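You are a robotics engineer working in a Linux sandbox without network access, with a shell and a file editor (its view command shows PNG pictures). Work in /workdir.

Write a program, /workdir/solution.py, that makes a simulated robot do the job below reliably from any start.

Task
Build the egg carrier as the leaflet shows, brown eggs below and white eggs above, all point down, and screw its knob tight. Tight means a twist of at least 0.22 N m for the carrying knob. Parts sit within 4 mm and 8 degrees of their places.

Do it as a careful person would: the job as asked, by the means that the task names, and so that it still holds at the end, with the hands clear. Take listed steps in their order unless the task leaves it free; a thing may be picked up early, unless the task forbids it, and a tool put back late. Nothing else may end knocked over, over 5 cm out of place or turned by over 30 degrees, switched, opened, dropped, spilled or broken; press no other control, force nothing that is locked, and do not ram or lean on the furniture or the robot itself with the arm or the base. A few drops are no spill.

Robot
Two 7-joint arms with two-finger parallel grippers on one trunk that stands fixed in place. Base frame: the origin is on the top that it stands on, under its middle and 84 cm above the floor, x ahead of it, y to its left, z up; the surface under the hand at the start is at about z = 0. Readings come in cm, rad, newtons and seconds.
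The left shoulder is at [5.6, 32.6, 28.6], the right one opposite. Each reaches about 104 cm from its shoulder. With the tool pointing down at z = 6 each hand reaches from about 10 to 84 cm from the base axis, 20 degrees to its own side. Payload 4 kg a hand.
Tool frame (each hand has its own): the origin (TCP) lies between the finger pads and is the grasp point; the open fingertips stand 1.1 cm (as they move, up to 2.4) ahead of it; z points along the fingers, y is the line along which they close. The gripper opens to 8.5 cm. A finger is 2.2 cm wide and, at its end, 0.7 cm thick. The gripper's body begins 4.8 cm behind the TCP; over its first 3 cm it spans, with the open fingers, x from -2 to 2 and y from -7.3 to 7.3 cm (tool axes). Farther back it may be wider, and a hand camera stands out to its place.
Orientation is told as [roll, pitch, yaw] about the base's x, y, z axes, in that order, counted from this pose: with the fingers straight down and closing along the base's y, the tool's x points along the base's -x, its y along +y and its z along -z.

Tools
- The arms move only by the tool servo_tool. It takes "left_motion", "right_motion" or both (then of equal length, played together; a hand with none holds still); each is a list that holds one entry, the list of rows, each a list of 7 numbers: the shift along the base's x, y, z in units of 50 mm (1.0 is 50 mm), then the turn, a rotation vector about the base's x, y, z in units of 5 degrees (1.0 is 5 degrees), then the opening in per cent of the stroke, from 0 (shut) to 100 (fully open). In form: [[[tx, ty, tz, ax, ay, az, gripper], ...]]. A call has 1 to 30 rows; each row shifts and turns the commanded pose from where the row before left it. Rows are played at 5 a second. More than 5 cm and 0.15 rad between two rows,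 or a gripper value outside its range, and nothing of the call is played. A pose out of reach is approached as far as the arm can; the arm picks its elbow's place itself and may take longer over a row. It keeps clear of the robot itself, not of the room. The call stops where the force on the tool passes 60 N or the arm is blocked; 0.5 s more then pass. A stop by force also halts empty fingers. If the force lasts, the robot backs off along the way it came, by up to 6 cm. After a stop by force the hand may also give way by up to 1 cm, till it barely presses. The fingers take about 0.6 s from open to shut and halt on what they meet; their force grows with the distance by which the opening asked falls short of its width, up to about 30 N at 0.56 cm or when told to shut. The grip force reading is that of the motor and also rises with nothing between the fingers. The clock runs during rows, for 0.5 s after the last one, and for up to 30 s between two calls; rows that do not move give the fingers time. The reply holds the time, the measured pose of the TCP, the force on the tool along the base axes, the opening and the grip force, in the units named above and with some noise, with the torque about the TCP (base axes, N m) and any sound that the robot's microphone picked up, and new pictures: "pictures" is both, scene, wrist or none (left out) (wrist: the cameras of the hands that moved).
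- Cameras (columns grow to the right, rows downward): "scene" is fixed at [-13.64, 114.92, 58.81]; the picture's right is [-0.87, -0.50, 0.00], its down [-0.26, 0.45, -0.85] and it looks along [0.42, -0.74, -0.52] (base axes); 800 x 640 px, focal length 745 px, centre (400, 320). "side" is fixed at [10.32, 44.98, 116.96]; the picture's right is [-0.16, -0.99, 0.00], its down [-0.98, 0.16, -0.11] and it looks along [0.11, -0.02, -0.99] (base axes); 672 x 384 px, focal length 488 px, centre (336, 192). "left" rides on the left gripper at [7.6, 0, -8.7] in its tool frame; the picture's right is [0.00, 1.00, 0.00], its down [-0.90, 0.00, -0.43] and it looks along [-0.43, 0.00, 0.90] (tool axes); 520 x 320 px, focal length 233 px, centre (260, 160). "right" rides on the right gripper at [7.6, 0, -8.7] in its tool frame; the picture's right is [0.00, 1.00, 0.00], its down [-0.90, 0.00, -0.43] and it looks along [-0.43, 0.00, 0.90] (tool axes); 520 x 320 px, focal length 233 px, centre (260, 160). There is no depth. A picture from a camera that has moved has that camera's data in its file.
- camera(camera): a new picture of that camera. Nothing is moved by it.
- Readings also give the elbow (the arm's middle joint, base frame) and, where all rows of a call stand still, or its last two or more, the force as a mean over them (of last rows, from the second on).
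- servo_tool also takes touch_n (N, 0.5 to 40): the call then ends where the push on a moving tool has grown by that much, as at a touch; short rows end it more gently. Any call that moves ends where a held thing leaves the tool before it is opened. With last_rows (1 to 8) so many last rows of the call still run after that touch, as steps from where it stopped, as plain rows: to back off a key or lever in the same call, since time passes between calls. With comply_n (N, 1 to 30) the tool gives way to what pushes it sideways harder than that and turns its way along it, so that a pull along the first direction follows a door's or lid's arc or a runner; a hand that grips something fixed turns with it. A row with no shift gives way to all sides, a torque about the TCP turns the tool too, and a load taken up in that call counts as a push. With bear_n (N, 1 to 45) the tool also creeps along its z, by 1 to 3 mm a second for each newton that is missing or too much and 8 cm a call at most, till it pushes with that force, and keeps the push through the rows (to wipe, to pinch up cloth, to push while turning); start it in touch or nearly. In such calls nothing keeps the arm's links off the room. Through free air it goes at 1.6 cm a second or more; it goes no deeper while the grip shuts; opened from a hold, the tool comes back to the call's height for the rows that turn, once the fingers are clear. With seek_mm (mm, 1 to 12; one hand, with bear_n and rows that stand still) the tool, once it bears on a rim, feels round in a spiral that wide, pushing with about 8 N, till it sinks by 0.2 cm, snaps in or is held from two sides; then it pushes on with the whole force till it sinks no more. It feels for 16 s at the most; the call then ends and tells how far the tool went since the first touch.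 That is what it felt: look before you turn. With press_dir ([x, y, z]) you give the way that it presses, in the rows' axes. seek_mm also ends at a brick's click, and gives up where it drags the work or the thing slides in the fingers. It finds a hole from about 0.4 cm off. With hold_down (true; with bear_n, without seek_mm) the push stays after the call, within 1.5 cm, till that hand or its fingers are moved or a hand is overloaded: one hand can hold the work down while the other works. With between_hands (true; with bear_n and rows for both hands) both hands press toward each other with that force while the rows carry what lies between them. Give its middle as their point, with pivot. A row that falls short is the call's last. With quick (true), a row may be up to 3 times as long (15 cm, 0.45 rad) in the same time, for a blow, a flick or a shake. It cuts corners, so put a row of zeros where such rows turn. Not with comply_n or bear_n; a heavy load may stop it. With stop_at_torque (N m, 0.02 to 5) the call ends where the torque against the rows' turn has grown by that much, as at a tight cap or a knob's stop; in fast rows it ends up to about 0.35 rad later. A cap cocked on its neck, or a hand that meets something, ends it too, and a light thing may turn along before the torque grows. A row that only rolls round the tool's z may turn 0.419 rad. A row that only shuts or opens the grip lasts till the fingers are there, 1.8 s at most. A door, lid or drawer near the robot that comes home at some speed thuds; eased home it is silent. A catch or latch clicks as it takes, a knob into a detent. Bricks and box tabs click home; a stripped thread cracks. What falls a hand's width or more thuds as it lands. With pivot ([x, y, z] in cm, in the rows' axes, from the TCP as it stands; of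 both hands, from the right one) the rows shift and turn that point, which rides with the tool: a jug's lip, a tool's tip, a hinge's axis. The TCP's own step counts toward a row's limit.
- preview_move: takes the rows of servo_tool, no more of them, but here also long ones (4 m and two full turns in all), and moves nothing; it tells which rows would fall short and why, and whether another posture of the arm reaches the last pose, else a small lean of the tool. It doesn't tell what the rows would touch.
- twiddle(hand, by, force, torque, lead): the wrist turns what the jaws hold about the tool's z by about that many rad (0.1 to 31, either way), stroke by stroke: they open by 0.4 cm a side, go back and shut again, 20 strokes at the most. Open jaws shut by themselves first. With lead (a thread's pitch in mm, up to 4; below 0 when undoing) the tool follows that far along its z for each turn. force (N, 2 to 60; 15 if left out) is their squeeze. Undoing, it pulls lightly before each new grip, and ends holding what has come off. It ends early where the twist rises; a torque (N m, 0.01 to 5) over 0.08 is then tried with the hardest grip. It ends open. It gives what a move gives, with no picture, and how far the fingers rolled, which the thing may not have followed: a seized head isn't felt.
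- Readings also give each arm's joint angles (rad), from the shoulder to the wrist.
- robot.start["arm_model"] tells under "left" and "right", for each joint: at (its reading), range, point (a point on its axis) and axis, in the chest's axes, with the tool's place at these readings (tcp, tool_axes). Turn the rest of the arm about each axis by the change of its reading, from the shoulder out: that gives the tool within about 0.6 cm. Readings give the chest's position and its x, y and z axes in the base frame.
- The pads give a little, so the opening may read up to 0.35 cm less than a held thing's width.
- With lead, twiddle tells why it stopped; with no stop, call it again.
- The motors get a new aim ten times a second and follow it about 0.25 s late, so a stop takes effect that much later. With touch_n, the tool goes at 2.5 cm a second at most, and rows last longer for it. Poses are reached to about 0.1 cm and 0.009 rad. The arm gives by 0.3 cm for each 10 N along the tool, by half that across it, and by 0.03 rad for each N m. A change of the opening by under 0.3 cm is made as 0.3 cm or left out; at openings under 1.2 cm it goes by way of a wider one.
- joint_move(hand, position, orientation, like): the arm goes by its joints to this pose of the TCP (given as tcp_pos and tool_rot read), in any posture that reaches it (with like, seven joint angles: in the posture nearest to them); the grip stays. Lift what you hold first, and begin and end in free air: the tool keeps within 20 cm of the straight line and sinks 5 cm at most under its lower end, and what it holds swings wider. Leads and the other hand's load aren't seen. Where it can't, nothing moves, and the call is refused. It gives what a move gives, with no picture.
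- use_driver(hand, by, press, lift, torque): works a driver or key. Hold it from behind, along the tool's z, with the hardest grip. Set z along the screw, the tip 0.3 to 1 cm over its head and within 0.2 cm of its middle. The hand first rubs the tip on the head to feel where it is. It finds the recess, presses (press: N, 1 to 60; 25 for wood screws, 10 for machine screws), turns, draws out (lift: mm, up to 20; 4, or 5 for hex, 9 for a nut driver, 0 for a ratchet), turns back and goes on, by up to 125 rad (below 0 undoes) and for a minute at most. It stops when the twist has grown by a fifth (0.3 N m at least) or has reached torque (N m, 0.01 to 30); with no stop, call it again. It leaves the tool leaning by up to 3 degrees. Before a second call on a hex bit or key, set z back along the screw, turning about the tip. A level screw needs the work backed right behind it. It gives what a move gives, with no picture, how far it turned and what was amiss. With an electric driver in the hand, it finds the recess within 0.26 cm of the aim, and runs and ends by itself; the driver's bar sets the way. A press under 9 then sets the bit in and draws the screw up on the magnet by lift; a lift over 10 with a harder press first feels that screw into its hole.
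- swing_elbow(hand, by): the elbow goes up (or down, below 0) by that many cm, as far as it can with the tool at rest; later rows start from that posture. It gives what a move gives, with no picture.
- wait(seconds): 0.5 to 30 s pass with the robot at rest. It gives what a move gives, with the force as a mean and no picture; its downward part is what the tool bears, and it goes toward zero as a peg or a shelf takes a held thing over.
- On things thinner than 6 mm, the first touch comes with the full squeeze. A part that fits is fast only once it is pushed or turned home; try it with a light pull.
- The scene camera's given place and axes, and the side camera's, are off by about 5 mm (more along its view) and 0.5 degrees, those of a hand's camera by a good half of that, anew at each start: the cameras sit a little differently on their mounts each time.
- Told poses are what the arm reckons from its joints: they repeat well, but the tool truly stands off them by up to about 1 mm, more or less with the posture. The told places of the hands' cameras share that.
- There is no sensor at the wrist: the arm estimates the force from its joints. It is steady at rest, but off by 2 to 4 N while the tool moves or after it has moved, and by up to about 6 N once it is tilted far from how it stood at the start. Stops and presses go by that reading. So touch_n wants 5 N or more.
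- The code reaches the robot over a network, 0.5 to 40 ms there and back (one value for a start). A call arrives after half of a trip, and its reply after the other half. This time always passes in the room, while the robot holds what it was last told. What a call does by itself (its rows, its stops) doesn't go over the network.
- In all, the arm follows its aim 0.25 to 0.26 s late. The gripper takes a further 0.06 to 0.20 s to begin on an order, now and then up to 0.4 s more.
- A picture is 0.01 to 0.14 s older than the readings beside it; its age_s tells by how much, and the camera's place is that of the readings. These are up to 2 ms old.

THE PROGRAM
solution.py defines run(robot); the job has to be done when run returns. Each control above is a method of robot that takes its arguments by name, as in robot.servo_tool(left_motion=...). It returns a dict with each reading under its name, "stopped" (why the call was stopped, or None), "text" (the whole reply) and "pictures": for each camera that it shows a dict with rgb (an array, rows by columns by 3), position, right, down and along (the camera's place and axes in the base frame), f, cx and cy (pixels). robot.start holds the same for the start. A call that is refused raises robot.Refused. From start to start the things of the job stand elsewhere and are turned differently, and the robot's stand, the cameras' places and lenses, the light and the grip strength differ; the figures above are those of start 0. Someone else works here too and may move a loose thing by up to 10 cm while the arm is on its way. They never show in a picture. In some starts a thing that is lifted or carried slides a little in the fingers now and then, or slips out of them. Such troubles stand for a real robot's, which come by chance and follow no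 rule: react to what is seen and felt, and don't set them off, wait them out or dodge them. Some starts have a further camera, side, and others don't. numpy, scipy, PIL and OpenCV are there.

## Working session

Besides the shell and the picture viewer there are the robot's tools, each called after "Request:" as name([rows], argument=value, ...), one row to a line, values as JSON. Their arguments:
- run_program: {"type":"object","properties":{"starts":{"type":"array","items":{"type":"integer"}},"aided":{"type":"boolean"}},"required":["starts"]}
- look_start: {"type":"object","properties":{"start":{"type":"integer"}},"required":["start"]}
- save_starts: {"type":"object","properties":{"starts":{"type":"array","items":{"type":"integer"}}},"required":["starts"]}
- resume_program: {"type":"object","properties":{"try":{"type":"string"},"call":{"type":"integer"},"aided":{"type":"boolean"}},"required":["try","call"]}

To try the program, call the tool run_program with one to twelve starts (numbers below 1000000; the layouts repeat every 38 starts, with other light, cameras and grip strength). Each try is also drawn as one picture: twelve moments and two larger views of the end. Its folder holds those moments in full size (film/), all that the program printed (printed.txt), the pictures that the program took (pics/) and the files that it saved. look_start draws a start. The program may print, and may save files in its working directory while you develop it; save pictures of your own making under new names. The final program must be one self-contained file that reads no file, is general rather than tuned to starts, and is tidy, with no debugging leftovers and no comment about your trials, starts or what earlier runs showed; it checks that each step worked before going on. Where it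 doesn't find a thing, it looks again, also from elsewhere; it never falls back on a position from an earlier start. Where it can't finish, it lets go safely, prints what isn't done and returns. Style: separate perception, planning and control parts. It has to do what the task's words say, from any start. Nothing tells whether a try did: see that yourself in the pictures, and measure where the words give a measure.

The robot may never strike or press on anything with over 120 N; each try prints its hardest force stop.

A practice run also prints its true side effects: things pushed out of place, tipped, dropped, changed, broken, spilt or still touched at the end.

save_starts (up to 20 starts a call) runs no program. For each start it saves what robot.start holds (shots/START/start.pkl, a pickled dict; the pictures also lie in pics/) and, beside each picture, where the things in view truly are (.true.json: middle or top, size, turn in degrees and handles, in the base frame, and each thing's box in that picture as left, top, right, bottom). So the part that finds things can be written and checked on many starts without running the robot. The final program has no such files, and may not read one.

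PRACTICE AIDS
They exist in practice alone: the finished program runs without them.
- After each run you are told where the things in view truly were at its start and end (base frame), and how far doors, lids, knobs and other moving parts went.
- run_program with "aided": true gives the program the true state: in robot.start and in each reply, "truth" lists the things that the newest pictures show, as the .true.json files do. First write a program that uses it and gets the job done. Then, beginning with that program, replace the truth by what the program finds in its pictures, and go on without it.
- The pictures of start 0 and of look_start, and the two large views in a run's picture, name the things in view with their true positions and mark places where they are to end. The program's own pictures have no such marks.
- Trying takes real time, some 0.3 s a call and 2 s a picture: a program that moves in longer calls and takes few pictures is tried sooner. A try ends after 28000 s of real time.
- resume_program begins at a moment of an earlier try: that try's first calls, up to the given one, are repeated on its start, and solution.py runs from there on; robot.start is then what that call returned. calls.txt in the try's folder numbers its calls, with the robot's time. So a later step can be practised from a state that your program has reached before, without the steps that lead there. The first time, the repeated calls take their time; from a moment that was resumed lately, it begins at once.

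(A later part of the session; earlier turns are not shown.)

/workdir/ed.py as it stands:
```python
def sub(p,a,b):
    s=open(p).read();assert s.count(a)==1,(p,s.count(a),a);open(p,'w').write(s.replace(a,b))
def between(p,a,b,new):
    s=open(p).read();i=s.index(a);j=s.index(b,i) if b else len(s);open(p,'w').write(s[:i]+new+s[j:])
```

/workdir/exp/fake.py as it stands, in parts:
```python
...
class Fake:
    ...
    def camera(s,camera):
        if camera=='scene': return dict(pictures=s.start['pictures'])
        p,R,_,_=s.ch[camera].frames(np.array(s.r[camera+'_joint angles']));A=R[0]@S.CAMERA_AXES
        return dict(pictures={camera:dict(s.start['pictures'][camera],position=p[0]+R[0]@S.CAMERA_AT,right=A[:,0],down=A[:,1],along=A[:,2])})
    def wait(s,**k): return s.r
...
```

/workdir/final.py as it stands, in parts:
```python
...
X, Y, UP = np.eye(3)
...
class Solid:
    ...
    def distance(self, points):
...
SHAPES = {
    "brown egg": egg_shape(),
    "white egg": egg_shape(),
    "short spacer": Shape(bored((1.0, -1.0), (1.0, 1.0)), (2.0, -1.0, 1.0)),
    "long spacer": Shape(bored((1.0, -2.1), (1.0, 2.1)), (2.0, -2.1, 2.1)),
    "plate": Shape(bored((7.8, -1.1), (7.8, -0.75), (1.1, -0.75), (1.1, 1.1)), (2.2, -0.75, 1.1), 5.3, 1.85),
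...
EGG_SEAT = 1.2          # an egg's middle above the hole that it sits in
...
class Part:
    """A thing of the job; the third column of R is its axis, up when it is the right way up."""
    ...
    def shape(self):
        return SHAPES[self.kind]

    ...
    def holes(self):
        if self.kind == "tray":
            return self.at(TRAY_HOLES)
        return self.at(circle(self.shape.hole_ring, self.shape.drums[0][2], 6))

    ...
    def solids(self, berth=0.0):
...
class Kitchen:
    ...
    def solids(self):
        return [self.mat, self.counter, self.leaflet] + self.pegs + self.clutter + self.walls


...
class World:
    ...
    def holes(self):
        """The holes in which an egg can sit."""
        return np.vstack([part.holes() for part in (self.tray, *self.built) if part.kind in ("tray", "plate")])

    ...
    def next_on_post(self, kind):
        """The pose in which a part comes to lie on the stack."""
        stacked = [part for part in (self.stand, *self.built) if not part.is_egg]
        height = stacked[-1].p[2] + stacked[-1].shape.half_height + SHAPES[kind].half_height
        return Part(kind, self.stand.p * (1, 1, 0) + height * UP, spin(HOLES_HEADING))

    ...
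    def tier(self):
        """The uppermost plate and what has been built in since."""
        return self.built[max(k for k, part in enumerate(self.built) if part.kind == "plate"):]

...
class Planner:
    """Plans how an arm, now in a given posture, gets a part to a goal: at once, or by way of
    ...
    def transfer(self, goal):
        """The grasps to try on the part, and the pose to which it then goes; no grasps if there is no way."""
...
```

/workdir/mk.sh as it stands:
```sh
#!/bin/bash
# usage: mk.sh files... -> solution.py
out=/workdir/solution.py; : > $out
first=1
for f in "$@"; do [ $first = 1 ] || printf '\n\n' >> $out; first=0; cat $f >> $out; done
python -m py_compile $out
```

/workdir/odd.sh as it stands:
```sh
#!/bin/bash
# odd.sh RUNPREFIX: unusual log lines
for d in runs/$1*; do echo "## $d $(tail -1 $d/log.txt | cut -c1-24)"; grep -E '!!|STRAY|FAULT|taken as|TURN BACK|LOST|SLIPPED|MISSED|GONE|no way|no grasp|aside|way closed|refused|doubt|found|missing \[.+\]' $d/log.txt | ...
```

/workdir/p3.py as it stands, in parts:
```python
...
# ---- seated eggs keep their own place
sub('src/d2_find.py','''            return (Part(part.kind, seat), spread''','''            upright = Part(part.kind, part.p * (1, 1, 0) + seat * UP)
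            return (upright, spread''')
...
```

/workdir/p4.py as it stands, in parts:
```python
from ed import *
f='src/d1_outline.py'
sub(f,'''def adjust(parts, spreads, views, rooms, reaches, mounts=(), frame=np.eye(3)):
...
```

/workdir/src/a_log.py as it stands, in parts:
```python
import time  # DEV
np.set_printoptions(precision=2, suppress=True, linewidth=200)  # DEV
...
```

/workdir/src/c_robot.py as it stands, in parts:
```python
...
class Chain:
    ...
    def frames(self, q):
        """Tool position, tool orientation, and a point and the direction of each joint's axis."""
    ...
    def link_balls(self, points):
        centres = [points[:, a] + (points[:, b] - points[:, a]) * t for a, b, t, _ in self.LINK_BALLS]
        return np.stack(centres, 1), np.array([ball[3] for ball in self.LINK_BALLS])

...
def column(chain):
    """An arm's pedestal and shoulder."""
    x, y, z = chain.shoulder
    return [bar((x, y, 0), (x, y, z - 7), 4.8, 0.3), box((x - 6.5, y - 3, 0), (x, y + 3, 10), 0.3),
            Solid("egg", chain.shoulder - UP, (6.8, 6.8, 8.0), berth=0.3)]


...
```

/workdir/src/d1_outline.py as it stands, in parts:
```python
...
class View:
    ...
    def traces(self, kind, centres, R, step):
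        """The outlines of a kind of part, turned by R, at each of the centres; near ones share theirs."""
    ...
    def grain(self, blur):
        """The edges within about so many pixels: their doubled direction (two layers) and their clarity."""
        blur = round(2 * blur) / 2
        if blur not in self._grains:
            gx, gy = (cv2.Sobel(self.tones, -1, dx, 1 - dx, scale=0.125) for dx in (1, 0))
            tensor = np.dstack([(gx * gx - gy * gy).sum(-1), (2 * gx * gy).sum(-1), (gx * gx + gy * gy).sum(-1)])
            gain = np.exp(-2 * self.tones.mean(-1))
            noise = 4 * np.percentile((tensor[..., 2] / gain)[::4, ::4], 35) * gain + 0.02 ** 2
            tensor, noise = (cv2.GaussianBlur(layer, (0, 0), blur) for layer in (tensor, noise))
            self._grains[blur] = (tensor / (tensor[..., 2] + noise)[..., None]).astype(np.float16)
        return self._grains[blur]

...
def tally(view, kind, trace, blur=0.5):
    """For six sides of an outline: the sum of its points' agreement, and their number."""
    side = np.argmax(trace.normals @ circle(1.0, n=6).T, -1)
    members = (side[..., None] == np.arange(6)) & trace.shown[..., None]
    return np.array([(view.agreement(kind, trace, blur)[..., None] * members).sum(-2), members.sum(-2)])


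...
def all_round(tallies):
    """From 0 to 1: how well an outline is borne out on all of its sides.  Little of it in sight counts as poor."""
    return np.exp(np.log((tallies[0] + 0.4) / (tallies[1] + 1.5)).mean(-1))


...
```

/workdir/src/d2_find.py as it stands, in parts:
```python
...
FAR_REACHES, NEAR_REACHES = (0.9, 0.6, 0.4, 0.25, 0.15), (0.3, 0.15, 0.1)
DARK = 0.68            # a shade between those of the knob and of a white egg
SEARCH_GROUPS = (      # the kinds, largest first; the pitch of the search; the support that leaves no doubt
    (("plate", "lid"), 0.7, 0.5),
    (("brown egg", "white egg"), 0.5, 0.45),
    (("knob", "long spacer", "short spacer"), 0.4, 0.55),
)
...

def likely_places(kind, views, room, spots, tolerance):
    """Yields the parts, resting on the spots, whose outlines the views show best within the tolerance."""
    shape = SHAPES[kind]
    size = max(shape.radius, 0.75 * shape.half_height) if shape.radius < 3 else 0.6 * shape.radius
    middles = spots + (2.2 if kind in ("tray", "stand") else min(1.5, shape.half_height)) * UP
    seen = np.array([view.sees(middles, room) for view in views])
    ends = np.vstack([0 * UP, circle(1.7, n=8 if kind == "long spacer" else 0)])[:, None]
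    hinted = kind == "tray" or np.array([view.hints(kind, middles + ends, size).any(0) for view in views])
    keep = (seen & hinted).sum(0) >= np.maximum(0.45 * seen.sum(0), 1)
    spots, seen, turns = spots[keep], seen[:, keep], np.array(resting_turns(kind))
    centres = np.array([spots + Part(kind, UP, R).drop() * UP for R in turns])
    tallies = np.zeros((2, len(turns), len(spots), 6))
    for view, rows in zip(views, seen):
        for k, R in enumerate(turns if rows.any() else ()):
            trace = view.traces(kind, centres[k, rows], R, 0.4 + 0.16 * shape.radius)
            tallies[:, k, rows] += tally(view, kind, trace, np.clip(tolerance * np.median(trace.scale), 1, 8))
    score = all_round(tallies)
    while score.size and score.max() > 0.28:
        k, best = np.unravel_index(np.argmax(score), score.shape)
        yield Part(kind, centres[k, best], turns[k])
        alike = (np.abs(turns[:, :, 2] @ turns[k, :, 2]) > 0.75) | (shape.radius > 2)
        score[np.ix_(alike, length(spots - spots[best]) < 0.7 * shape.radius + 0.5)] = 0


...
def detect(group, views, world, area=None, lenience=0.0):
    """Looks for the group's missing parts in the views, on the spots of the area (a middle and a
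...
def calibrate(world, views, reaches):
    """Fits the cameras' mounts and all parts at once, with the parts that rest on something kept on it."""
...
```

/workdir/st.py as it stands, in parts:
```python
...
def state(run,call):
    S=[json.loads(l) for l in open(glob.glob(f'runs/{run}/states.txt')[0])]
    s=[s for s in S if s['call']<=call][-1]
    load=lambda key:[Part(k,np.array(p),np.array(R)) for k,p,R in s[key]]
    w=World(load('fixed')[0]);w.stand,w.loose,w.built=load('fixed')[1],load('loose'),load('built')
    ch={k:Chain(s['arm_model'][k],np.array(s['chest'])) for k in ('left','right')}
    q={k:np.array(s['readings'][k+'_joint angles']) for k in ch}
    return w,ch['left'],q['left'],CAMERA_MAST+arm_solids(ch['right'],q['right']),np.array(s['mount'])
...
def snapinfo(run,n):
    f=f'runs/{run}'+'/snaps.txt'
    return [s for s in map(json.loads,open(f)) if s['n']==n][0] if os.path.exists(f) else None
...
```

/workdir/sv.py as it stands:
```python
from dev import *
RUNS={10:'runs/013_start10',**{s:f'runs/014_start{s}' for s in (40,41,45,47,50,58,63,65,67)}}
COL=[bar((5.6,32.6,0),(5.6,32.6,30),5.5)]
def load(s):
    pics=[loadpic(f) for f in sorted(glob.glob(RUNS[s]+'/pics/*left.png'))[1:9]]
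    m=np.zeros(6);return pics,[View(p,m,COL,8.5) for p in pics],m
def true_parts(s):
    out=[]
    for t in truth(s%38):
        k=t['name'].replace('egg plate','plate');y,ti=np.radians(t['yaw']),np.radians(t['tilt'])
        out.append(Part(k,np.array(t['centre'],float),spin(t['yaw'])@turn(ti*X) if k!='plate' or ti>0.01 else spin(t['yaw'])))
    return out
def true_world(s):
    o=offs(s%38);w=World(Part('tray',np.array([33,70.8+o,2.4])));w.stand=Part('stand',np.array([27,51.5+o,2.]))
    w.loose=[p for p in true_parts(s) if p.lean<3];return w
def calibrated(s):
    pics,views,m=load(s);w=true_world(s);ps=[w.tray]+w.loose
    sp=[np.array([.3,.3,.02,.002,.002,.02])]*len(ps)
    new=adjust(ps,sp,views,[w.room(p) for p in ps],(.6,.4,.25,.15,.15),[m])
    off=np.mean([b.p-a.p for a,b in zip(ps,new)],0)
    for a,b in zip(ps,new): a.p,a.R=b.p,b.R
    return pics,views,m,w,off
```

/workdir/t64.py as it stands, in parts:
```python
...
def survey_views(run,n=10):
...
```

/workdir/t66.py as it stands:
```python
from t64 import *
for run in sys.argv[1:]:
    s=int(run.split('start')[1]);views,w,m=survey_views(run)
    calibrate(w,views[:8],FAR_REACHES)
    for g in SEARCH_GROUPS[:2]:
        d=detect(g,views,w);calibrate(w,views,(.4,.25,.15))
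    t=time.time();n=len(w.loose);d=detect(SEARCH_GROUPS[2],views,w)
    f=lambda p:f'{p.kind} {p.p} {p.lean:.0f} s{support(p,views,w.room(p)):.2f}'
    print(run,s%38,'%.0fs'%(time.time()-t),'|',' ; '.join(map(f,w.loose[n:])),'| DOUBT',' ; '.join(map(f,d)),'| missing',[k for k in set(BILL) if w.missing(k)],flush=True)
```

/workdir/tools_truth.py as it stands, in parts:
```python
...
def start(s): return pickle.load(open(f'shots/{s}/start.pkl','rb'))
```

Request:
run_program(starts=[329,333,306,330,340,325,327,331,336,339,341,324], aided=true)

```text
start 329: the simulator could not run this start; take another

start 333: the simulator could not run this start; take another

start 306: the simulator could not run this start; take another

start 330: the simulator could not run this start; take another

start 340: the program ran to its end; ended at 1527 s after 696 calls; force stops 0; side effects: none; picture: runs/028_start340/film.png
truly, at the start (base frame, cm): short spacer middle [47.8, 18.9, 2.4], turned 127.0 degrees; egg plate middle [39.4, 0.5, 2.5], turned 93.0 degrees; brown egg middle [24.0, 66.8, 4.6], turned -90.0 degrees; brown egg middle [24.0, 60.8, 4.6], turned -90.0 degrees; brown egg middle [24.0, 54.8, 4.6], turned -90.0 degrees; brown egg middle [30.0, 66.8, 4.6], turned -90.0 degrees; brown egg middle [30.0, 60.8, 4.6], turned -90.0 degrees; brown egg middle [30.0, 54.8, 4.6], turned -90.0 degrees; long spacer middle [21.6, 23.5, 3.5], turned 71.0 degrees; egg plate middle [18.6, -10.8, 2.5], turned -146.0 degrees; white egg middle [36.0, 66.8, 4.6], turned -90.0 degrees; white egg middle [52.8, 54.2, 2.1], turned 119.0 degrees; white egg middle [37.3, 39.7, 4.2], turned -156.0 degrees; white egg middle [42.0, 66.8, 4.6], turned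 -90.0 degrees; white egg middle [44.9, 43.8, 4.2], turned -140.0 degrees; white egg middle [37.2, 47.6, 4.2], turned 178.0 degrees
truly, at the end (base frame, cm): short spacer middle [26.9, 41.5, 3.6], turned -39.0 degrees; egg plate middle [27.0, 41.5, 5.7], turned -30.0 degrees; brown egg middle [22.4, 44.1, 6.1], turned 20.0 degrees; brown egg middle [27.0, 36.2, 6.1], turned 89.0 degrees; brown egg middle [22.4, 38.8, 6.0], turned 108.0 degrees; brown egg middle [31.6, 38.8, 6.0], turned 26.0 degrees; brown egg middle [27.0, 46.8, 6.0], turned -124.0 degrees; brown egg middle [31.6, 44.1, 6.1], turned -133.0 degrees; long spacer middle [27.0, 41.5, 8.9], turned 124.0 degrees; egg plate middle [27.0, 41.5, 12.1], turned -90.0 degrees; white egg middle [27.0, 36.2, 12.4], turned -10.0 degrees; white egg middle [31.6, 38.9, 12.4], turned -114.0 degrees; white egg middle [27.0, 46.8, 12.4], turned -148.0 degrees; white egg middle [22.4, 44.2, 12.4], turned 138.0 degrees; white egg middle [31.6, 44.1, 12.5], turned 165.0 degrees; white egg middle [22.4, 38.9, 12.5], turned 25.0 degrees

start 325: the simulator could not run this start; take another

start 327: the program ran to its end; ended at 1347 s after 612 calls; force stops 0; side effects: none; picture: runs/028_start327/film.png
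truly, at the start (base frame, cm): short spacer middle [39.4, 32.3, 2.4], turned 93.0 degrees; egg plate middle [38.5, 16.5, 2.5], turned -90.0 degrees; brown egg middle [24.0, 76.8, 4.6], turned -90.0 degrees; brown egg middle [33.0, 39.9, 4.2], turned 154.0 degrees; brown egg middle [24.0, 64.8, 4.6], turned -90.0 degrees; brown egg middle [30.0, 76.8, 4.6], turned -90.0 degrees; brown egg middle [30.0, 70.8, 4.6], turned -90.0 degrees; brown egg middle [30.0, 64.8, 4.6], turned -90.0 degrees; long spacer middle [36.4, 26.8, 3.5], turned 164.0 degrees; egg plate middle [23.6, -6.3, 2.5], turned -38.0 degrees; white egg middle [9.5, 53.8, 2.2], turned 19.0 degrees; white egg middle [36.0, 70.8, 4.6], turned -90.0 degrees; white egg middle [36.0, 64.8, 4.6], turned -90.0 degrees; white egg middle [42.0, 76.8, 4.6], turned -90.0 degrees; white egg middle [42.0, 70.8, 4.6], turned -90.0 degrees; white egg middle [42.0, 64.8, 4.6], turned -90.0 degrees
truly, at the end (base frame, cm): short spacer middle [27.0, 51.4, 3.6], turned 118.0 degrees; egg plate middle [27.1, 51.5, 5.7], turned 149.0 degrees; brown egg middle [22.5, 54.2, 6.0], turned -154.0 degrees; brown egg middle [22.4, 48.9, 6.1], turned -178.0 degrees; brown egg middle [27.1, 56.8, 6.0], turned -57.0 degrees; brown egg middle [31.6, 48.8, 6.0], turned 26.0 degrees; brown egg middle [27.0, 46.2, 6.0], turned 101.0 degrees; brown egg middle [31.7, 54.1, 6.1], turned -132.0 degrees; long spacer middle [27.1, 51.5, 15.3], turned -176.0 degrees; egg plate middle [27.1, 51.5, 12.1], turned 30.0 degrees; white egg middle [31.6, 48.8, 12.4], turned 117.0 degrees; white egg middle [27.1, 56.8, 12.5], turned -108.0 degrees; white egg middle [22.5, 48.8, 12.5], turned 162.0 degrees; white egg middle [22.5, 54.1, 12.5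], turned 150.0 degrees; white egg middle [27.0, 46.2, 12.4], turned 11.0 degrees; white egg middle [31.7, 54.1, 12.4], turned 153.0 degrees

start 331: the simulator could not run this start; take another

start 336: the simulator could not run this start; take another

start 339: the program ran to its end; ended at 1402 s after 634 calls; force stops 0; side effects: none; picture: runs/028_start339/film.png
truly, at the start (base frame, cm): short spacer middle [30.7, 18.1, 2.4], turned 41.0 degrees; egg plate middle [38.5, -3.5, 2.5], turned -90.0 degrees; brown egg middle [24.0, 56.8, 4.6], turned -90.0 degrees; brown egg middle [24.0, 50.8, 4.6], turned -90.0 degrees; brown egg middle [24.0, 44.8, 4.6], turned -90.0 degrees; brown egg middle [30.0, 56.8, 4.6], turned -90.0 degrees; brown egg middle [30.0, 50.8, 4.6], turned -90.0 degrees; brown egg middle [30.0, 44.8, 4.6], turned -90.0 degrees; long spacer middle [46.7, 18.1, 3.5], turned 19.0 degrees; egg plate middle [18.5, 1.9, 2.5], turned 84.0 degrees; white egg middle [36.0, 56.8, 4.6], turned -90.0 degrees; white egg middle [36.0, 50.8, 4.6], turned -90.0 degrees; white egg middle [37.4, 14.6, 4.2], turned 141.0 degrees; white egg middle [42.0, 56.8, 4.6], turned -90.0 degrees; white egg middle [42.0, 50.8, 4.6], turned -90.0 degrees; white egg middle [52.6, 51.5, 2.1], turned -69.0 degrees
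truly, at the end (base frame, cm): short spacer middle [27.0, 31.5, 3.6], turned -98.0 degrees; egg plate middle [27.1, 31.5, 12.1], turned 30.0 degrees; brown egg middle [22.5, 28.8, 6.1], turned 77.0 degrees; brown egg middle [27.0, 26.2, 6.0], turned 79.0 degrees; brown egg middle [22.5, 34.1, 6.0], turned -131.0 degrees; brown egg middle [31.7, 34.1, 6.0], turned -117.0 degrees; brown egg middle [27.1, 36.8, 6.0], turned -101.0 degrees; brown egg middle [31.6, 28.8, 6.0], turned 94.0 degrees; long spacer middle [27.0, 31.5, 15.3], turned 90.0 degrees; egg plate middle [27.0, 31.5, 5.7], turned 30.0 degrees; white egg middle [31.7, 34.2, 12.5], turned 137.0 degrees; white egg middle [31.7, 28.9, 12.5], turned 41.0 degrees; white egg middle [22.5, 34.1, 12.4], turned -40.0 degrees; white egg middle [27.1, 36.8, 12.5], turned 179.0 degrees; white egg middle [22.5, 28.8, 12.4], turned 19.0 degrees; white egg middle [27.1, 26.2, 12.4], turned 34.0 degrees

start 341: the simulator could not run this start; take another

start 324: the program ran to its end; ended at 1572 s after 726 calls; force stops 0; side effects: none; picture: runs/028_start324/film.png
truly, at the start (base frame, cm): short spacer middle [33.6, 19.2, 2.4], turned -59.0 degrees; egg plate middle [22.4, 21.3, 2.5], turned -90.0 degrees; brown egg middle [8.5, 47.7, 2.1], turned -147.0 degrees; brown egg middle [24.0, 70.8, 4.6], turned -90.0 degrees; brown egg middle [24.0, 64.8, 4.6], turned -90.0 degrees; brown egg middle [30.0, 76.8, 4.6], turned -90.0 degrees; brown egg middle [30.0, 70.8, 4.6], turned -90.0 degrees; brown egg middle [30.0, 64.8, 4.6], turned -90.0 degrees; long spacer middle [44.3, 26.5, 3.5], turned -30.0 degrees; egg plate middle [21.3, 2.4, 2.5], turned -96.0 degrees;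 white egg middle [36.0, 76.8, 4.6], turned -90.0 degrees; white egg middle [55.0, 67.4, 2.3], turned -83.0 degrees; white egg middle [36.0, 64.8, 4.6], turned -90.0 degrees; white egg middle [42.0, 76.8, 4.6], turned -90.0 degrees; white egg middle [42.0, 70.8, 4.6], turned -90.0 degrees; white egg middle [42.0, 64.8, 4.6], turned -90.0 degrees
truly, at the end (base frame, cm): egg plate middle [27.0, 51.4, 5.7], turned -31.0 degrees; brown egg middle [31.6, 48.7, 6.0], turned -132.0 degrees; brown egg middle [26.9, 46.1, 6.0], turned 78.0 degrees; brown egg middle [22.4, 48.8, 6.0], turned -72.0 degrees; brown egg middle [22.4, 54.1, 6.0], turned -154.0 degrees; brown egg middle [27.0, 56.7, 6.0], turned -79.0 degrees; brown egg middle [31.6, 54.0, 6.1], turned 141.0 degrees; long spacer middle [27.0, 51.5, 15.3], turned 64.0 degrees; egg plate middle [27.0, 51.4, 12.1], turned 89.0 degrees; white egg middle [26.9, 46.1, 12.4], turned 56.0 degrees; white egg middle [31.5, 48.7, 12.4], turned 69.0 degrees; white egg middle [22.4, 48.9, 12.4], turned 131.0 degrees; white egg middle [22.4, 54.2, 12.5], turned 149.0 degrees; white egg middle [27.0, 56.7, 12.5], turned -157.0 degrees; white egg middle [31.6, 54.1, 12.4], turned -162.0 degrees; long spacer middle [27.0, 51.4, 8.9], turned 89.0 degrees
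```

```bash
cd /workdir; ls -d runs/028*; for d in runs/028*; do echo $d $(ls $d | tr '\n' ' '); [ -f $d/log.txt ] && tail -1 $d/log.txt | cut -c1-150; done; free -m; df -h /workdir /tmp | cat; du -sh runs
```

```text
runs/028_start306
runs/028_start324
runs/028_start325
runs/028_start327
runs/028_start329
runs/028_start330
runs/028_start331
runs/028_start333
runs/028_start336
runs/028_start339
runs/028_start340
runs/028_start341
runs/028_start306 log.txt moves.txt pics printed.txt snaps.txt solution.py
[56 p8 t101 c7] fixtures [33.05 40.87  2.44] 0.5 (array([27.14, 21.64,  2.01]), np.float64(0.6921762951359449))
runs/028_start324 calls.txt film film.png log.txt moves.txt pics printed.txt snaps.txt solution.py states.txt
[724 p129 t1567 c200]   built knob [26.9  51.43 21.37] lean 0.4 off [ 0.01 -0.01 -0.06] presence 0.65 3
runs/028_start325 log.txt moves.txt pics printed.txt snaps.txt solution.py
[50 p8 t87 c6] fixtures [32.7  91.1   2.37] 0.45 (array([26.8 , 71.47,  1.99]), np.float64(0.8148648179774252))
runs/028_start327 calls.txt film film.png log.txt moves.txt pics printed.txt snaps.txt solution.py states.txt
[610 p115 t1342 c164]   built knob [27.06 51.42 21.4 ] lean 0.8 off [ 0.   -0.02  0.03] presence 0.76 3
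runs/028_start329 log.txt moves.txt pics printed.txt snaps.txt solution.py
[47 p8 t81 c6] fixtures [32.89 70.99  2.41] 0.46 (array([26.93, 51.59,  2.  ]), np.float64(0.7789073972646381))
runs/028_start330 log.txt moves.txt pics printed.txt snaps.txt solution.py
[55 p8 t96 c6] fixtures [33.04 80.83  2.4 ] 0.34 (array([27.09, 61.57,  2.  ]), np.float64(0.7098453632157953))
runs/028_start331 log.txt moves.txt pics printed.txt snaps.txt solution.py
[51 p8 t90 c6] fixtures [33.33 70.37  2.39] 0.36 (array([27.16, 51.35,  1.98]), np.float64(0.7697993962961871))
runs/028_start333 log.txt moves.txt pics printed.txt snaps.txt solution.py states.txt
[69 p10 t122 c78] == PLACE short spacer [27.1  31.58  3.51]
runs/028_start336 log.txt moves.txt pics printed.txt snaps.txt solution.py
[42 p8 t67 c6] fixtures [33.09 60.66  2.44] 0.48 (array([27.04, 41.61,  2.  ]), np.float64(0.7986215271072316))
runs/028_start339 calls.txt film film.png log.txt moves.txt pics printed.txt snaps.txt solution.py states.txt
[632 p115 t1398 c177]   built knob [27.12 31.51 21.28] lean 0.5 off [ 0.03  0.02 -0.07] presence 0.69 3
runs/028_start340 calls.txt film film.png log.txt moves.txt pics printed.txt snaps.txt solution.py states.txt
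[695 p121 t1524 c182]   built knob [26.92 41.55 21.35] lean 0.4 off [-0.01  0.05  0.01] presence 0.72 3
runs/028_start341 log.txt moves.txt pics printed.txt snaps.txt solution.py
[46 p8 t77 c6] fixtures [33.1  70.79  2.39] 0.4 (array([27.11, 51.24,  2.  ]), np.float64(0.7132125714250063))
               total        used        free      shared  buff/cache   available
Mem:            3984         333        3667          13         215        3650
Swap:              0           0           0
Filesystem      Size  Used Avail Use% Mounted on
/dev/vda        252G  4.8G   77G   6% /
/dev/vda        252G  4.8G   77G   6% /
3.0G	runs
```

```bash
cd /workdir && dmesg 2>/dev/null | tail -5; cat runs/028_start329/printed.txt | tail -3; cat > t67.py <<'E'
from t64 import *
import resource,tracemalloc
rss=lambda:resource.getrusage(0).ru_maxrss/1e3
run=sys.argv[1];print('start',rss());views,w,m=survey_views(run);print('views',rss())
calibrate(w,views[:8],FAR_REACHES);print('cal',rss())
tracemalloc.start()
for g in SEARCH_GROUPS:
    t=time.time();tracemalloc.reset_peak();d=detect(g,views,w);print(g[0],'rss',rss(),'cur/peak',np.array(tracemalloc.get_traced_memory())/1e6,'%.0fs'%(time.time()-t));calibrate(w,views,(.4,.25,.15))
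print([(p.kind,p.p) for p in w.loose[-4:]],[(p.kind,p.p) for p in d])
E
python t67.py 027_start329
```

```text
start 84.056
views 139.72
cal 141.036
('plate', 'lid') rss 202.844 cur/peak [49.51 62.32] 12s
('brown egg', 'white egg') rss 239.192 cur/peak [73.59 96.59] 9s
('knob', 'long spacer', 'short spacer') rss 403.764 cur/peak [114.58 239.46] 35s
[('white egg', array([41.94, 64.84,  4.61])), ('long spacer', array([22.7 ,  7.88,  3.49])), ('short spacer', array([38.31, 35.82,  2.39])), ('knob', array([47.14,  1.48,  3.2 ]))] [('long spacer', array([15.62, 41.59,  0.98])), ('long spacer', array([25.78, -2.88,  3.24]))]
```

```bash
cd /workdir && python - <<'E'
from ed import sub
sub('src/d1_outline.py','''        """The edges within about so many pixels: their doubled direction (two layers) and their clarity."""
        blur = round(2 * blur) / 2
        if blur not in self._grains:
''','''        """The edges within about so many pixels: their doubled direction (two layers) and their clarity."""
        blur = round(2 * blur) / 2
        if blur not in self._grains:
            self._grains = dict(list(self._grains.items())[-1:])    # only the latest is worth its memory
''')
sub('src/d2_find.py','''def likely_places(kind, views, room, spots, tolerance):
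''','''def place_scores(kind, views, seen, centres, turns, tolerance):
    """How well the views that see them bear out a kind's outline, for each turn at each of its centres."""
    tallies = np.zeros((2, *centres.shape[:2], 6))
    for view, rows in zip(views, seen):
        for k, R in enumerate(turns if rows.any() else ()):
            trace = view.traces(kind, centres[k, rows], R, 0.4 + 0.16 * SHAPES[kind].radius)
            tallies[:, k, rows] += tally(view, kind, trace, np.clip(tolerance * np.median(trace.scale), 1, 8))
    return all_round(tallies)


def likely_places(kind, views, room, spots, tolerance):
''')
sub('src/d2_find.py','''    tallies = np.zeros((2, len(turns), len(spots), 6))
    for view, rows in zip(views, seen):
        for k, R in enumerate(turns if rows.any() else ()):
            trace = view.traces(kind, centres[k, rows], R, 0.4 + 0.16 * shape.radius)
            tallies[:, k, rows] += tally(view, kind, trace, np.clip(tolerance * np.median(trace.scale), 1, 8))
    score = all_round(tallies)
''','''    score = np.zeros(centres.shape[:2])
    for batch in np.array_split(np.arange(len(spots)), 1 + len(spots) // SEARCH_BATCH):
        score[:, batch] = place_scores(kind, views, seen[:, batch], centres[:, batch], turns, tolerance)
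''')
sub('src/d2_find.py','''DARK = 0.68 ''','''SEARCH_BATCH = 2500    # spots that are rated at a time
DARK = 0.68 ''')
sub('src/a_log.py','''import time  # DEV''','''import time, resource  # DEV''')
sub('src/a_log.py','''c{time.process_time():.0f}]\'''','''c{time.process_time():.0f} m{resource.getrusage(0).ru_maxrss // 1000}]\'''')
E
./mk.sh src/*.py && python lint.py && python t67.py 027_start329
```

```text
unused []
undefined []
  local unused adjust {'mount'}
2492 lines; over 120: 0 max 120
start 84.356
views 139.84
cal 141.128
('plate', 'lid') rss 179.764 cur/peak [23.55 37.97] 10s
('brown egg', 'white egg') rss 190.644 cur/peak [27.66 45.13] 10s
('knob', 'long spacer', 'short spacer') rss 218.684 cur/peak [32.7  67.62] 46s
[('white egg', array([41.94, 64.84,  4.61])), ('long spacer', array([22.7 ,  7.88,  3.49])), ('short spacer', array([38.31, 35.82,  2.39])), ('knob', array([47.14,  1.48,  3.2 ]))] [('long spacer', array([15.62, 41.59,  0.98])), ('long spacer', array([25.78, -2.88,  3.24]))]
```

```bash
cd /workdir && cat > t68.py <<'E'
from st import *
import resource
rss=lambda:resource.getrusage(0).ru_maxrss/1e3
w,ch,q,fx,m=state('026_start295',200);print(rss())
for part in w.loose:
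    if part.lean>30 or part.kind in('lid','knob'):
        goal=Part(part.kind,w.tier()[0].holes()[1]+EGG_SEAT*UP) if part.is_egg else w.next_on_post(part.kind)
        t=time.time();g,tg=Planner(w,ch,q,fx,part).transfer(goal);print(part.kind,len(g),'%.0fs'%(time.time()-t),rss())
E
python t68.py > /tmp/c.txt 2>&1 &
python t66.py 027_start329 026_start291 025_start215 023_start177 021_start146 027_start306 > /tmp/a.txt 2>&1;  wait; cat /tmp/c.txt /tmp/a.txt; ./odd.sh 028_start3[234][0479] 170 14
```

```text
84.832
lid 4 2s 143.152
white egg 4 13s 143.152
knob 4 3s 151.776
brown egg 4 1s 151.776
027_start329 25 30s | long spacer [22.7   7.88  3.49] 0 s0.69 ; short spacer [38.31 35.82  2.39] 0 s0.68 ; knob [47.15  1.47  3.2 ] 0 s0.58 | DOUBT long spacer [15.62 41.59  0.98] 90 s0.51 ; long spacer [25.78 -2.88  3.24] 48 s0.35 | missing ['long spacer']
026_start291 25 28s | long spacer [22.63  7.83  3.5 ] 0 s0.70 ; short spacer [38.25 35.77  2.38] 0 s0.70 ; knob [46.99  1.49  3.18] 0 s0.59 ; long spacer [15.65 41.53  1.  ] 90 s0.57 | DOUBT  | missing []
025_start215 25 29s | long spacer [22.66  7.92  3.51] 0 s0.73 ; short spacer [38.29 35.81  2.41] 0 s0.72 ; knob [47.03  1.51  3.19] 0 s0.65 ; long spacer [15.68 41.62  1.01] 90 s0.57 | DOUBT  | missing []
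023_start177 25 29s | short spacer [38.42 35.97  2.39] 0 s0.63 ; long spacer [22.84  7.93  3.49] 0 s0.63 | DOUBT knob [47.26  1.57  3.2 ] 0 s0.55 ; long spacer [15.75 41.69  0.99] 90 s0.50 ; long spacer [15.81 42.93  0.04] 86 s0.34 | missing ['long spacer', 'knob']
021_start146 32 27s | knob [22.22 -3.18  3.19] 0 s0.73 ; long spacer [ 46.11 -10.15   3.5 ] 0 s0.63 ; short spacer [45.3  19.24  2.39] 0 s0.60 ; long spacer [14.7  26.16  0.98] 90 s0.60 | DOUBT  | missing []
027_start306 2 28s | long spacer [ 37.97 -21.83   3.51] 0 s0.66 ; knob [ 43.44 -20.65   3.2 ] 0 s0.59 | DOUBT long spacer [47.03 12.65  3.49] 0 s0.52 ; short spacer [ 41.37 -11.15   2.4 ] 0 s0.47 ; long spacer [ 42.4  -12.06   2.4 ] 90 s0.35 ; long spacer [ 44.46 -21.11   2.4 ] 90 s0.34 ; short spacer [47.97 11.47  2.4 ] 90 s0.33 | missing ['short spacer', 'long spacer']
## runs/028_start324 [724 p129 t1567 c200]   
[95 p18 t195 c80]   taken as seen
[273 p53 t534 c113]   !!TEXT heard: thud
[273 p53 t534 c113]   SLIPPED [39.66 29.56 17.3 ] 0.0
[273 p53 t534 c113]   LOST [39.66 29.56 17.3 ]
[289 p56 t563 c115] found 13.0 ['long spacer [44.62 25.76  2.4 ] lean 90.0 (err [-0.08 -0.04  0.  ] true 90)'] missing []
[360 p67 t700 c125]   taken as seen
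[511 p94 t975 c150]   no way 5 [-2.4  -0.19 -0.69  0.64  0.21  1.4  -0.51] [ 0.5   0.66 -0.74  1.84  0.67  1.    2.  ]
[549 p99 t1058 c163]   !!TEXT the left upper arm leant on something, up to 10 N
[551 p100 t1060 c163]   !!TEXT the left upper arm leant on something, up to 11 N
[656 p117 t1272 c192]   taken as seen
[692 p122 t1340 c197]   !!TEXT the left tool went since the first touch: [0.13, -0.04, -0.53]
## runs/028_start327 [610 p115 t1342 c164]   
[113 p18 t242 c87]   taken as seen
[300 p56 t582 c114]   taken as seen
[549 p103 t1060 c156]   taken as seen
## runs/028_start329 [47 p8 t81 c6] fixtures 
## runs/028_start330 [55 p8 t96 c6] fixtures 
## runs/028_start339 [632 p115 t1398 c177]   
[99 p18 t210 c86]   taken as seen
[299 p56 t581 c115]   taken as seen
[574 p103 t1111 c170]   taken as seen
## runs/028_start340 [695 p121 t1524 c182]   
[160 p24 t332 c97]   taken as seen
[358 p62 t697 c125]   taken as seen
[639 p109 t1238 c175]   taken as seen
```

```bash
cd /workdir && grep -n "^\[5[0-6][0-9] " runs/028_start324/log.txt | cut -c1-230; sed -n 545,556p runs/028_start324/calls.txt | cut -c1-250; grep -h "leant" runs/02[4-8]*/log.txt | cut -c1-120; grep -l leant runs/02*/log.txt
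```

```text
252:[502 p94 t958 c149]   locate white egg [55.01 67.16  2.3 ] lean 109.5 (err [ 0.01 -0.24 -0.  ] true 113) moved [ 0.13 -0.12 -0.05] presence 0.62
253:[503 p94 t960 c149]   gripped 5.24 tool lean 31.45 q [-1.44  1.37 -1.26  1.44  0.93  0.86 -2.3 ]
254:[510 p94 t974 c150]     arm [ 2.1  69.67 88.41] [-7.53 -4.03 12.1 ] F [-3.5, 2.3, 0.0] T [-0.15 -0.3   0.08] w 5.03 | stopped (left hand): the held thing left the tool; the commanded pose is now the measured one 
255:[510 p94 t974 c150]   loose in hand 5.03 4.98 stopped (left hand): the held thing left the tool; the commanded pose is now the measured one
256:[511 p94 t975 c150]   no way 5 [-2.4  -0.19 -0.69  0.64  0.21  1.4  -0.51] [ 0.5   0.66 -0.74  1.84  0.67  1.    2.  ]
257:[520 p95 t991 c150]   in hand white egg [32.06  1.35 10.58] lean 110.5 (err [ 0.16 -0.05 -0.22] true 121) slid [-0.19 -0.11  0.25] [ 0.  0. -0.] presence 0.7 misfit 0.61 0.69
258:[520 p95 t991 c150]   hover tool lean 9.98 q [ 0.49  0.64 -0.77  1.9   0.76  0.95  1.85]
259:[524 p95 t999 c151] == PLACE white egg [31.49 48.8  12.58]
260:[537 p98 t1020 c151]   examined white egg [30.65 -0.06  3.45] lean 82.2 (err [-0.05 -0.06 -0.05] true 79) was [31.92  1.51  3.73] 110.54 presence 0.87 misfit 0.25
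261:[537 p98 t1020 c161]   options [8.33]
262:[537 p98 t1020 c161]   take white egg [30.65 -0.06  3.45] lean 82.2 (err [-0.05 -0.06 -0.05] true 79) 4 to goal
263:[547 p99 t1052 c163]   locate white egg [30.66 -0.02  3.5 ] lean 80.8 (err [-0.04 -0.02  0.  ] true 79) moved [0.01 0.04 0.06] presence 0.8
264:[549 p99 t1058 c163]   !!TEXT the left upper arm leant on something, up to 10 N
265:[550 p100 t1058 c163]   locate white egg [30.63 -0.02  3.48] lean 80.2 (err [-0.07 -0.02 -0.02] true 79) moved [-0.02  0.03  0.02] presence 0.78
266:[551 p100 t1060 c163]   !!TEXT the left upper arm leant on something, up to 11 N
267:[551 p100 t1060 c163]   gripped 4.22 tool lean 66.86 q [-0.5   1.63 -1.18  1.84  0.38  0.74  1.67]
268:[558 p101 t1070 c164]   in hand white egg [31.46 48.92 19.47] lean 0.2 (err [-0.04  0.12 -0.13] true 3) slid [-0.07  0.05  0.13] [-0. -0. -0.] presence 0.69 misfit 0.3 0.3
269:[558 p101 t1070 c164]   stand 0.75
270:[558 p101 t1070 c164]   on post plate [26.89 51.41 12.07] lean 0.9 yaw 30.9 (err [-0.01 -0.09 -0.03] true 1 yaw 31.0) misfits [0.29 0.86 0.89]
271:[558 p101 t1070 c164]   hover tool lean 15.3 q [-1.67  0.34 -1.62  2.21  0.73  0.99  1.46]
272:[561 p101 t1077 c164]   turned -0.9 got -0.9
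273:[564 p102 t1080 c164]   built white egg [31.43 48.5  12.73] lean 6.5 (err [-0.07 -0.2   0.23] true 4) off [-0.06 -0.29  0.14] presence 0.94 1
545 1050.6 s joint_move
546 1052.4 s joint_move
547 1052.6 s camera
548 1054.1 s servo_tool
549 1058.1 s servo_tool
550 1058.2 s camera
551 1059.7 s servo_tool
552 1061.4 s servo_tool
553 1063.4 s joint_move
554 1065.2 s joint_move
555 1066.9 s joint_move
556 1068.6 s joint_move
[728 p122 t1224 c130]   !!TEXT the left upper arm leant on something, up to 69 N
[729 p122 t1286 c130]   !!TEXT the left upper arm leant on something, up to 58 N
[731 p122 t1368 c130]   !!TEXT the left upper arm leant on something, up to 68 N
[732 p122 t1420 c130]   !!TEXT the left upper arm leant on something, up to 44 N
[103 p18 t213 c50]   !!TEXT the left upper arm leant on something, up to 66 N
[104 p18 t215 c51]   !!TEXT the left forearm leant on something, up to 39 N
[105 p18 t217 c51]   !!TEXT the left forearm leant on something, up to 12 N
[549 p99 t1058 c163]   !!TEXT the left upper arm leant on something, up to 10 N
[551 p100 t1060 c163]   !!TEXT the left upper arm leant on something, up to 11 N
runs/021_start131/log.txt
runs/021_start134/log.txt
runs/021_start143/log.txt
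runs/025_start230/log.txt
runs/026_start295/log.txt
runs/028_start324/log.txt
```

```bash
cd /workdir && sed -n '/^class Chain/,/^CAMERA_MAST/p' src/c_robot.py; cat > t69.py <<'E'
from st import *
w,ch,q,fx,m=state('028_start324',540)
for n in (99,100):
    s=snapinfo('028_start324',n);q=np.array(s['q'])[None]
    p,R,pts,_=ch.frames(q);print(q,p,'\n',pts[0])
    c,r=ch.link_balls(pts)
    for k,sol in enumerate(w.solids()+fx+column(ch)):
        d=sol.distance(c[0])-r
        if d.min()<5: print(k,sol.p,sol.half,sol.berth,'gap %.2f'%d.min(),'ball',d.argmin(),c[0,d.argmin()])
E
python t69.py
```

```text
class Chain:
    """Kinematics of one arm, for many postures at once."""

    LINK_BALLS = [(1, 3, 0.3, 5.8), (1, 3, 0.5, 5.6), (1, 3, 0.7, 5.8), (1, 3, 0.86, 6.0), (1, 3, 1.0, 6.8),
                  (3, 5, 0.22, 6.0), (3, 5, 0.42, 5.0), (3, 5, 0.62, 4.8), (3, 5, 0.82, 5.2), (3, 5, 1.0, 5.7)]

    def __init__(self, model, chest):
        R, shift, points, axes = np.eye(3), np.zeros(3), [], []
        for point, axis, at in zip(np.array(model["point"]), model["axis"], model["at"]):
            points.append(R @ point + shift)
            axes.append(R @ axis)
            back = turn(-at * unit(axis))
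            shift, R = shift + R @ (point - back @ point), R @ back
        points.append(R @ model["tcp"] + shift)
        self.base = points[0] + chest
        self.links = np.diff(points, axis=0)
        self.signs = np.sign(np.sum(axes, axis=1))
        self.low, self.high = np.array(model["range"]).T
        rise = self.links[:, 2]
        self.shoulder = self.base + rise[0] * UP
        self.upper, self.fore, self.hand = rise[1:3].sum(), rise[3:5].sum(), rise[5:7].sum()

    def frames(self, q):
        """Tool position, tool orientation, and a point and the direction of each joint's axis."""
        q = np.atleast_2d(q) * self.signs
        cos, sin = np.cos(q)[..., None], np.sin(q)[..., None]
        x, y, z, p = (np.tile(v, (len(q), 1)) for v in (X, Y, UP, self.base))
        points, axes = [], []
        for i, link in enumerate(self.links):
            c, s = cos[:, i], sin[:, i]
            points.append(p)
            axes.append((y if i % 2 else z) * self.signs[i])
            if i % 2:
                z, x = c * z + s * x, c * x - s * z
            else:
                x, y = c * x + s * y, c * y - s * x
            p = p + x * link[0] + y * link[1] + z * link[2]
        return p, np.stack([-x, -y, z], 2), np.stack(points, 1), np.stack(axes, 1)

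    def link_balls(self, points):
        centres = [points[:, a] + (points[:, b] - points[:, a]) * t for a, b, t, _ in self.LINK_BALLS]
        return np.stack(centres, 1), np.array([ball[3] for ball in self.LINK_BALLS])

    def track(self, q, p, R, steps=2):
        """Least joint motion from q to the poses p, R, as the servo does it; also the miss."""
        for step in range(steps + 1):
            now, axes_now, points, axes = self.frames(q)
            error = np.hstack([(p - now) / 100, 0.5 * np.cross(axes_now, R, axis=-2).sum(-1)])
            if step == steps:
                return q, length(error * [100, 100, 100, 30, 30, 30])
            J = np.concatenate([np.cross(axes, now[:, None] - points) / 100, axes], 2)
            gram = np.swapaxes(J, 1, 2) @ J + 1e-5 * np.eye(6)
            q = q + np.clip((J @ np.linalg.solve(gram, error[..., None]))[..., 0], -0.4, 0.4)

    def slack(self, q):
        """How far the nearest joint is from its end, in rad."""
        return np.minimum(q - self.low, self.high - q).min(-1)

    def postures(self, p, R, swivels=(-70, -45, -20, 0, 20, 45, 70), slack=0.04):
        """All postures with the elbow at these swivel angles (0 is up) that reach the poses.
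        Returns the index of the pose and the joint angles of each."""
        reach = p - self.hand * R[:, :, 2] - self.shoulder
        span = length(reach)
        index = np.repeat(np.flatnonzero((span > 23) & (span < self.upper + self.fore - 1.0)), len(swivels))
        swivel = np.radians(np.resize(swivels, len(index)))[:, None]
        span, along = span[index, None], unit(reach[index])
        aside = unit(np.cross(along, UP))
        out = np.cos(swivel) * np.cross(aside, along) + np.sin(swivel) * aside
        cos = (self.upper ** 2 + span ** 2 - self.fore ** 2) / (2 * self.upper * span)
        upper = cos * along + np.sqrt(1 - cos ** 2) * out
        fore = unit(span * along - self.upper * upper)
        hinge = unit(np.cross(upper, fore))
        first = np.stack([np.cross(hinge, upper), hinge, upper], 2)
        second = np.stack([np.cross(hinge, fore), hinge, fore], 1) @ (R[index] * [-1, -1, 1])
        bend = np.radians(angle(upper, fore))[:, None]
        q = np.vstack([np.hstack([a, bend, b]) for a in self._euler(first) for b in self._euler(second)])
        q, index = (q * self.signs + np.pi) % (2 * np.pi) - np.pi, np.tile(index, 4)
        near = self.slack(q) > -0.05
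        q, index = q[near], index[near]
        if len(q):
            q, miss = self.track(q, p[index], R[index], steps=3)
            good = (miss < 0.03) & (self.slack(q) > slack)
            q, index = q[good], index[good]
        return index, q

    @staticmethod
    def _euler(R):
        angles = np.stack([np.arctan2(R[:, 1, 2], R[:, 0, 2]), np.arccos(np.clip(R[:, 2, 2], -1, 1)),
                           np.arctan2(R[:, 2, 1], -R[:, 2, 0])], 1)
        return angles, angles * [1, -1, 1] + [np.pi, 0, np.pi]


CAMERA_MAST = [bar((-2, 0, 0), (-2, 0, 13), 6.0, 0.8), box((-13.5, -3.5, 10), (8.5, 6.5, 16), 0.8),
[[-0.51  1.51 -1.28  1.89  0.3   0.77  1.59]] [[31.67  1.36 11.21]] 
 [[ 5.99 32.98 15.76]
 [ 5.73 33.45 28.59]
 [23.74 44.28 29.87]
 [42.12 54.37 31.75]
 [46.08 34.64 26.29]
 [48.07 24.7  23.21]
 [39.2  12.07 16.72]]
60 [ 5.99 32.98 27.59] (6.8, 6.8, 8.0) 0.3 gap 0.13 ball 0 [16.64 39.73 29.54]
[[-0.5   1.63 -1.18  1.84  0.38  0.74  1.67]] [[31.7   1.44  4.13]] 
 [[ 5.99 32.98 15.76]
 [ 5.73 33.46 28.59]
 [23.87 44.06 27.3 ]
 [42.46 53.92 26.6 ]
 [46.22 34.54 19.9 ]
 [48.06 24.78 16.2 ]
 [39.21 12.16  9.68]]
2 [58.25 31.27 13.5 ] (0.5, 21.0, 15.6) 0.15 gap 4.06 ball 9 [48.06 24.78 16.2 ]
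21 [26.9  51.43 10.93] (0.45, 0.45, 8.299999999999999) 0.0 gap 3.80 ball 2 [31.44 47.78 27.2 ]
22 [26.92 51.43 20.13] (0.4, 0.4, 0.9000000000000004) 0.0 gap 2.40 ball 2 [31.44 47.78 27.2 ]
58 [ 5.99 32.98 10.79] (4.8, 4.8, np.float64(10.794999999999998)) 0.3 gap 4.32 ball 0 [16.75 39.59 27.99]
60 [ 5.99 32.98 27.59] (6.8, 6.8, 8.0) 0.3 gap 0.04 ball 0 [16.75 39.59 27.99]
```

View /workdir/runs/028_start324/film.png

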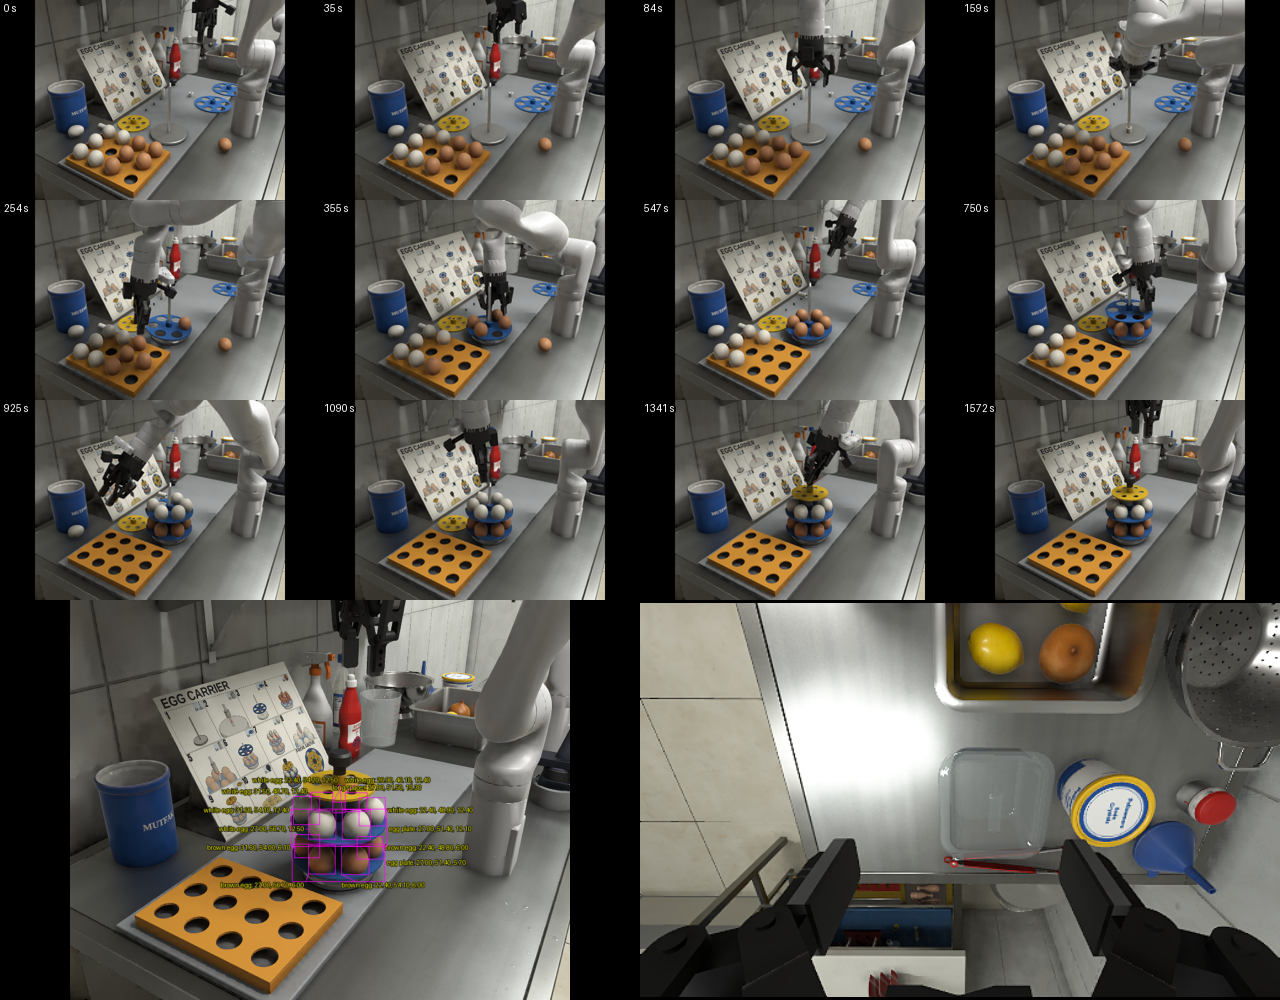

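```bash
cd /workdir && cat > solution.py <<'E'
def show(r):
    print([l for l in r["text"].split("\n") if l.startswith(("left_elbow", "left_joint", "left_tcp", "the left", "hardest"))])
def run(robot):
    show(robot.start)
    for cam in ("scene", "side"):
        try: robot.camera(camera=cam)
        except Exception as e: print(cam, e)
    for k in range(5):
        show(robot.wait(seconds=0.5))
        show(robot.swing_elbow(hand="left", by=0.7))
    robot.camera(camera="scene")
E
```

```text
(no output)
```

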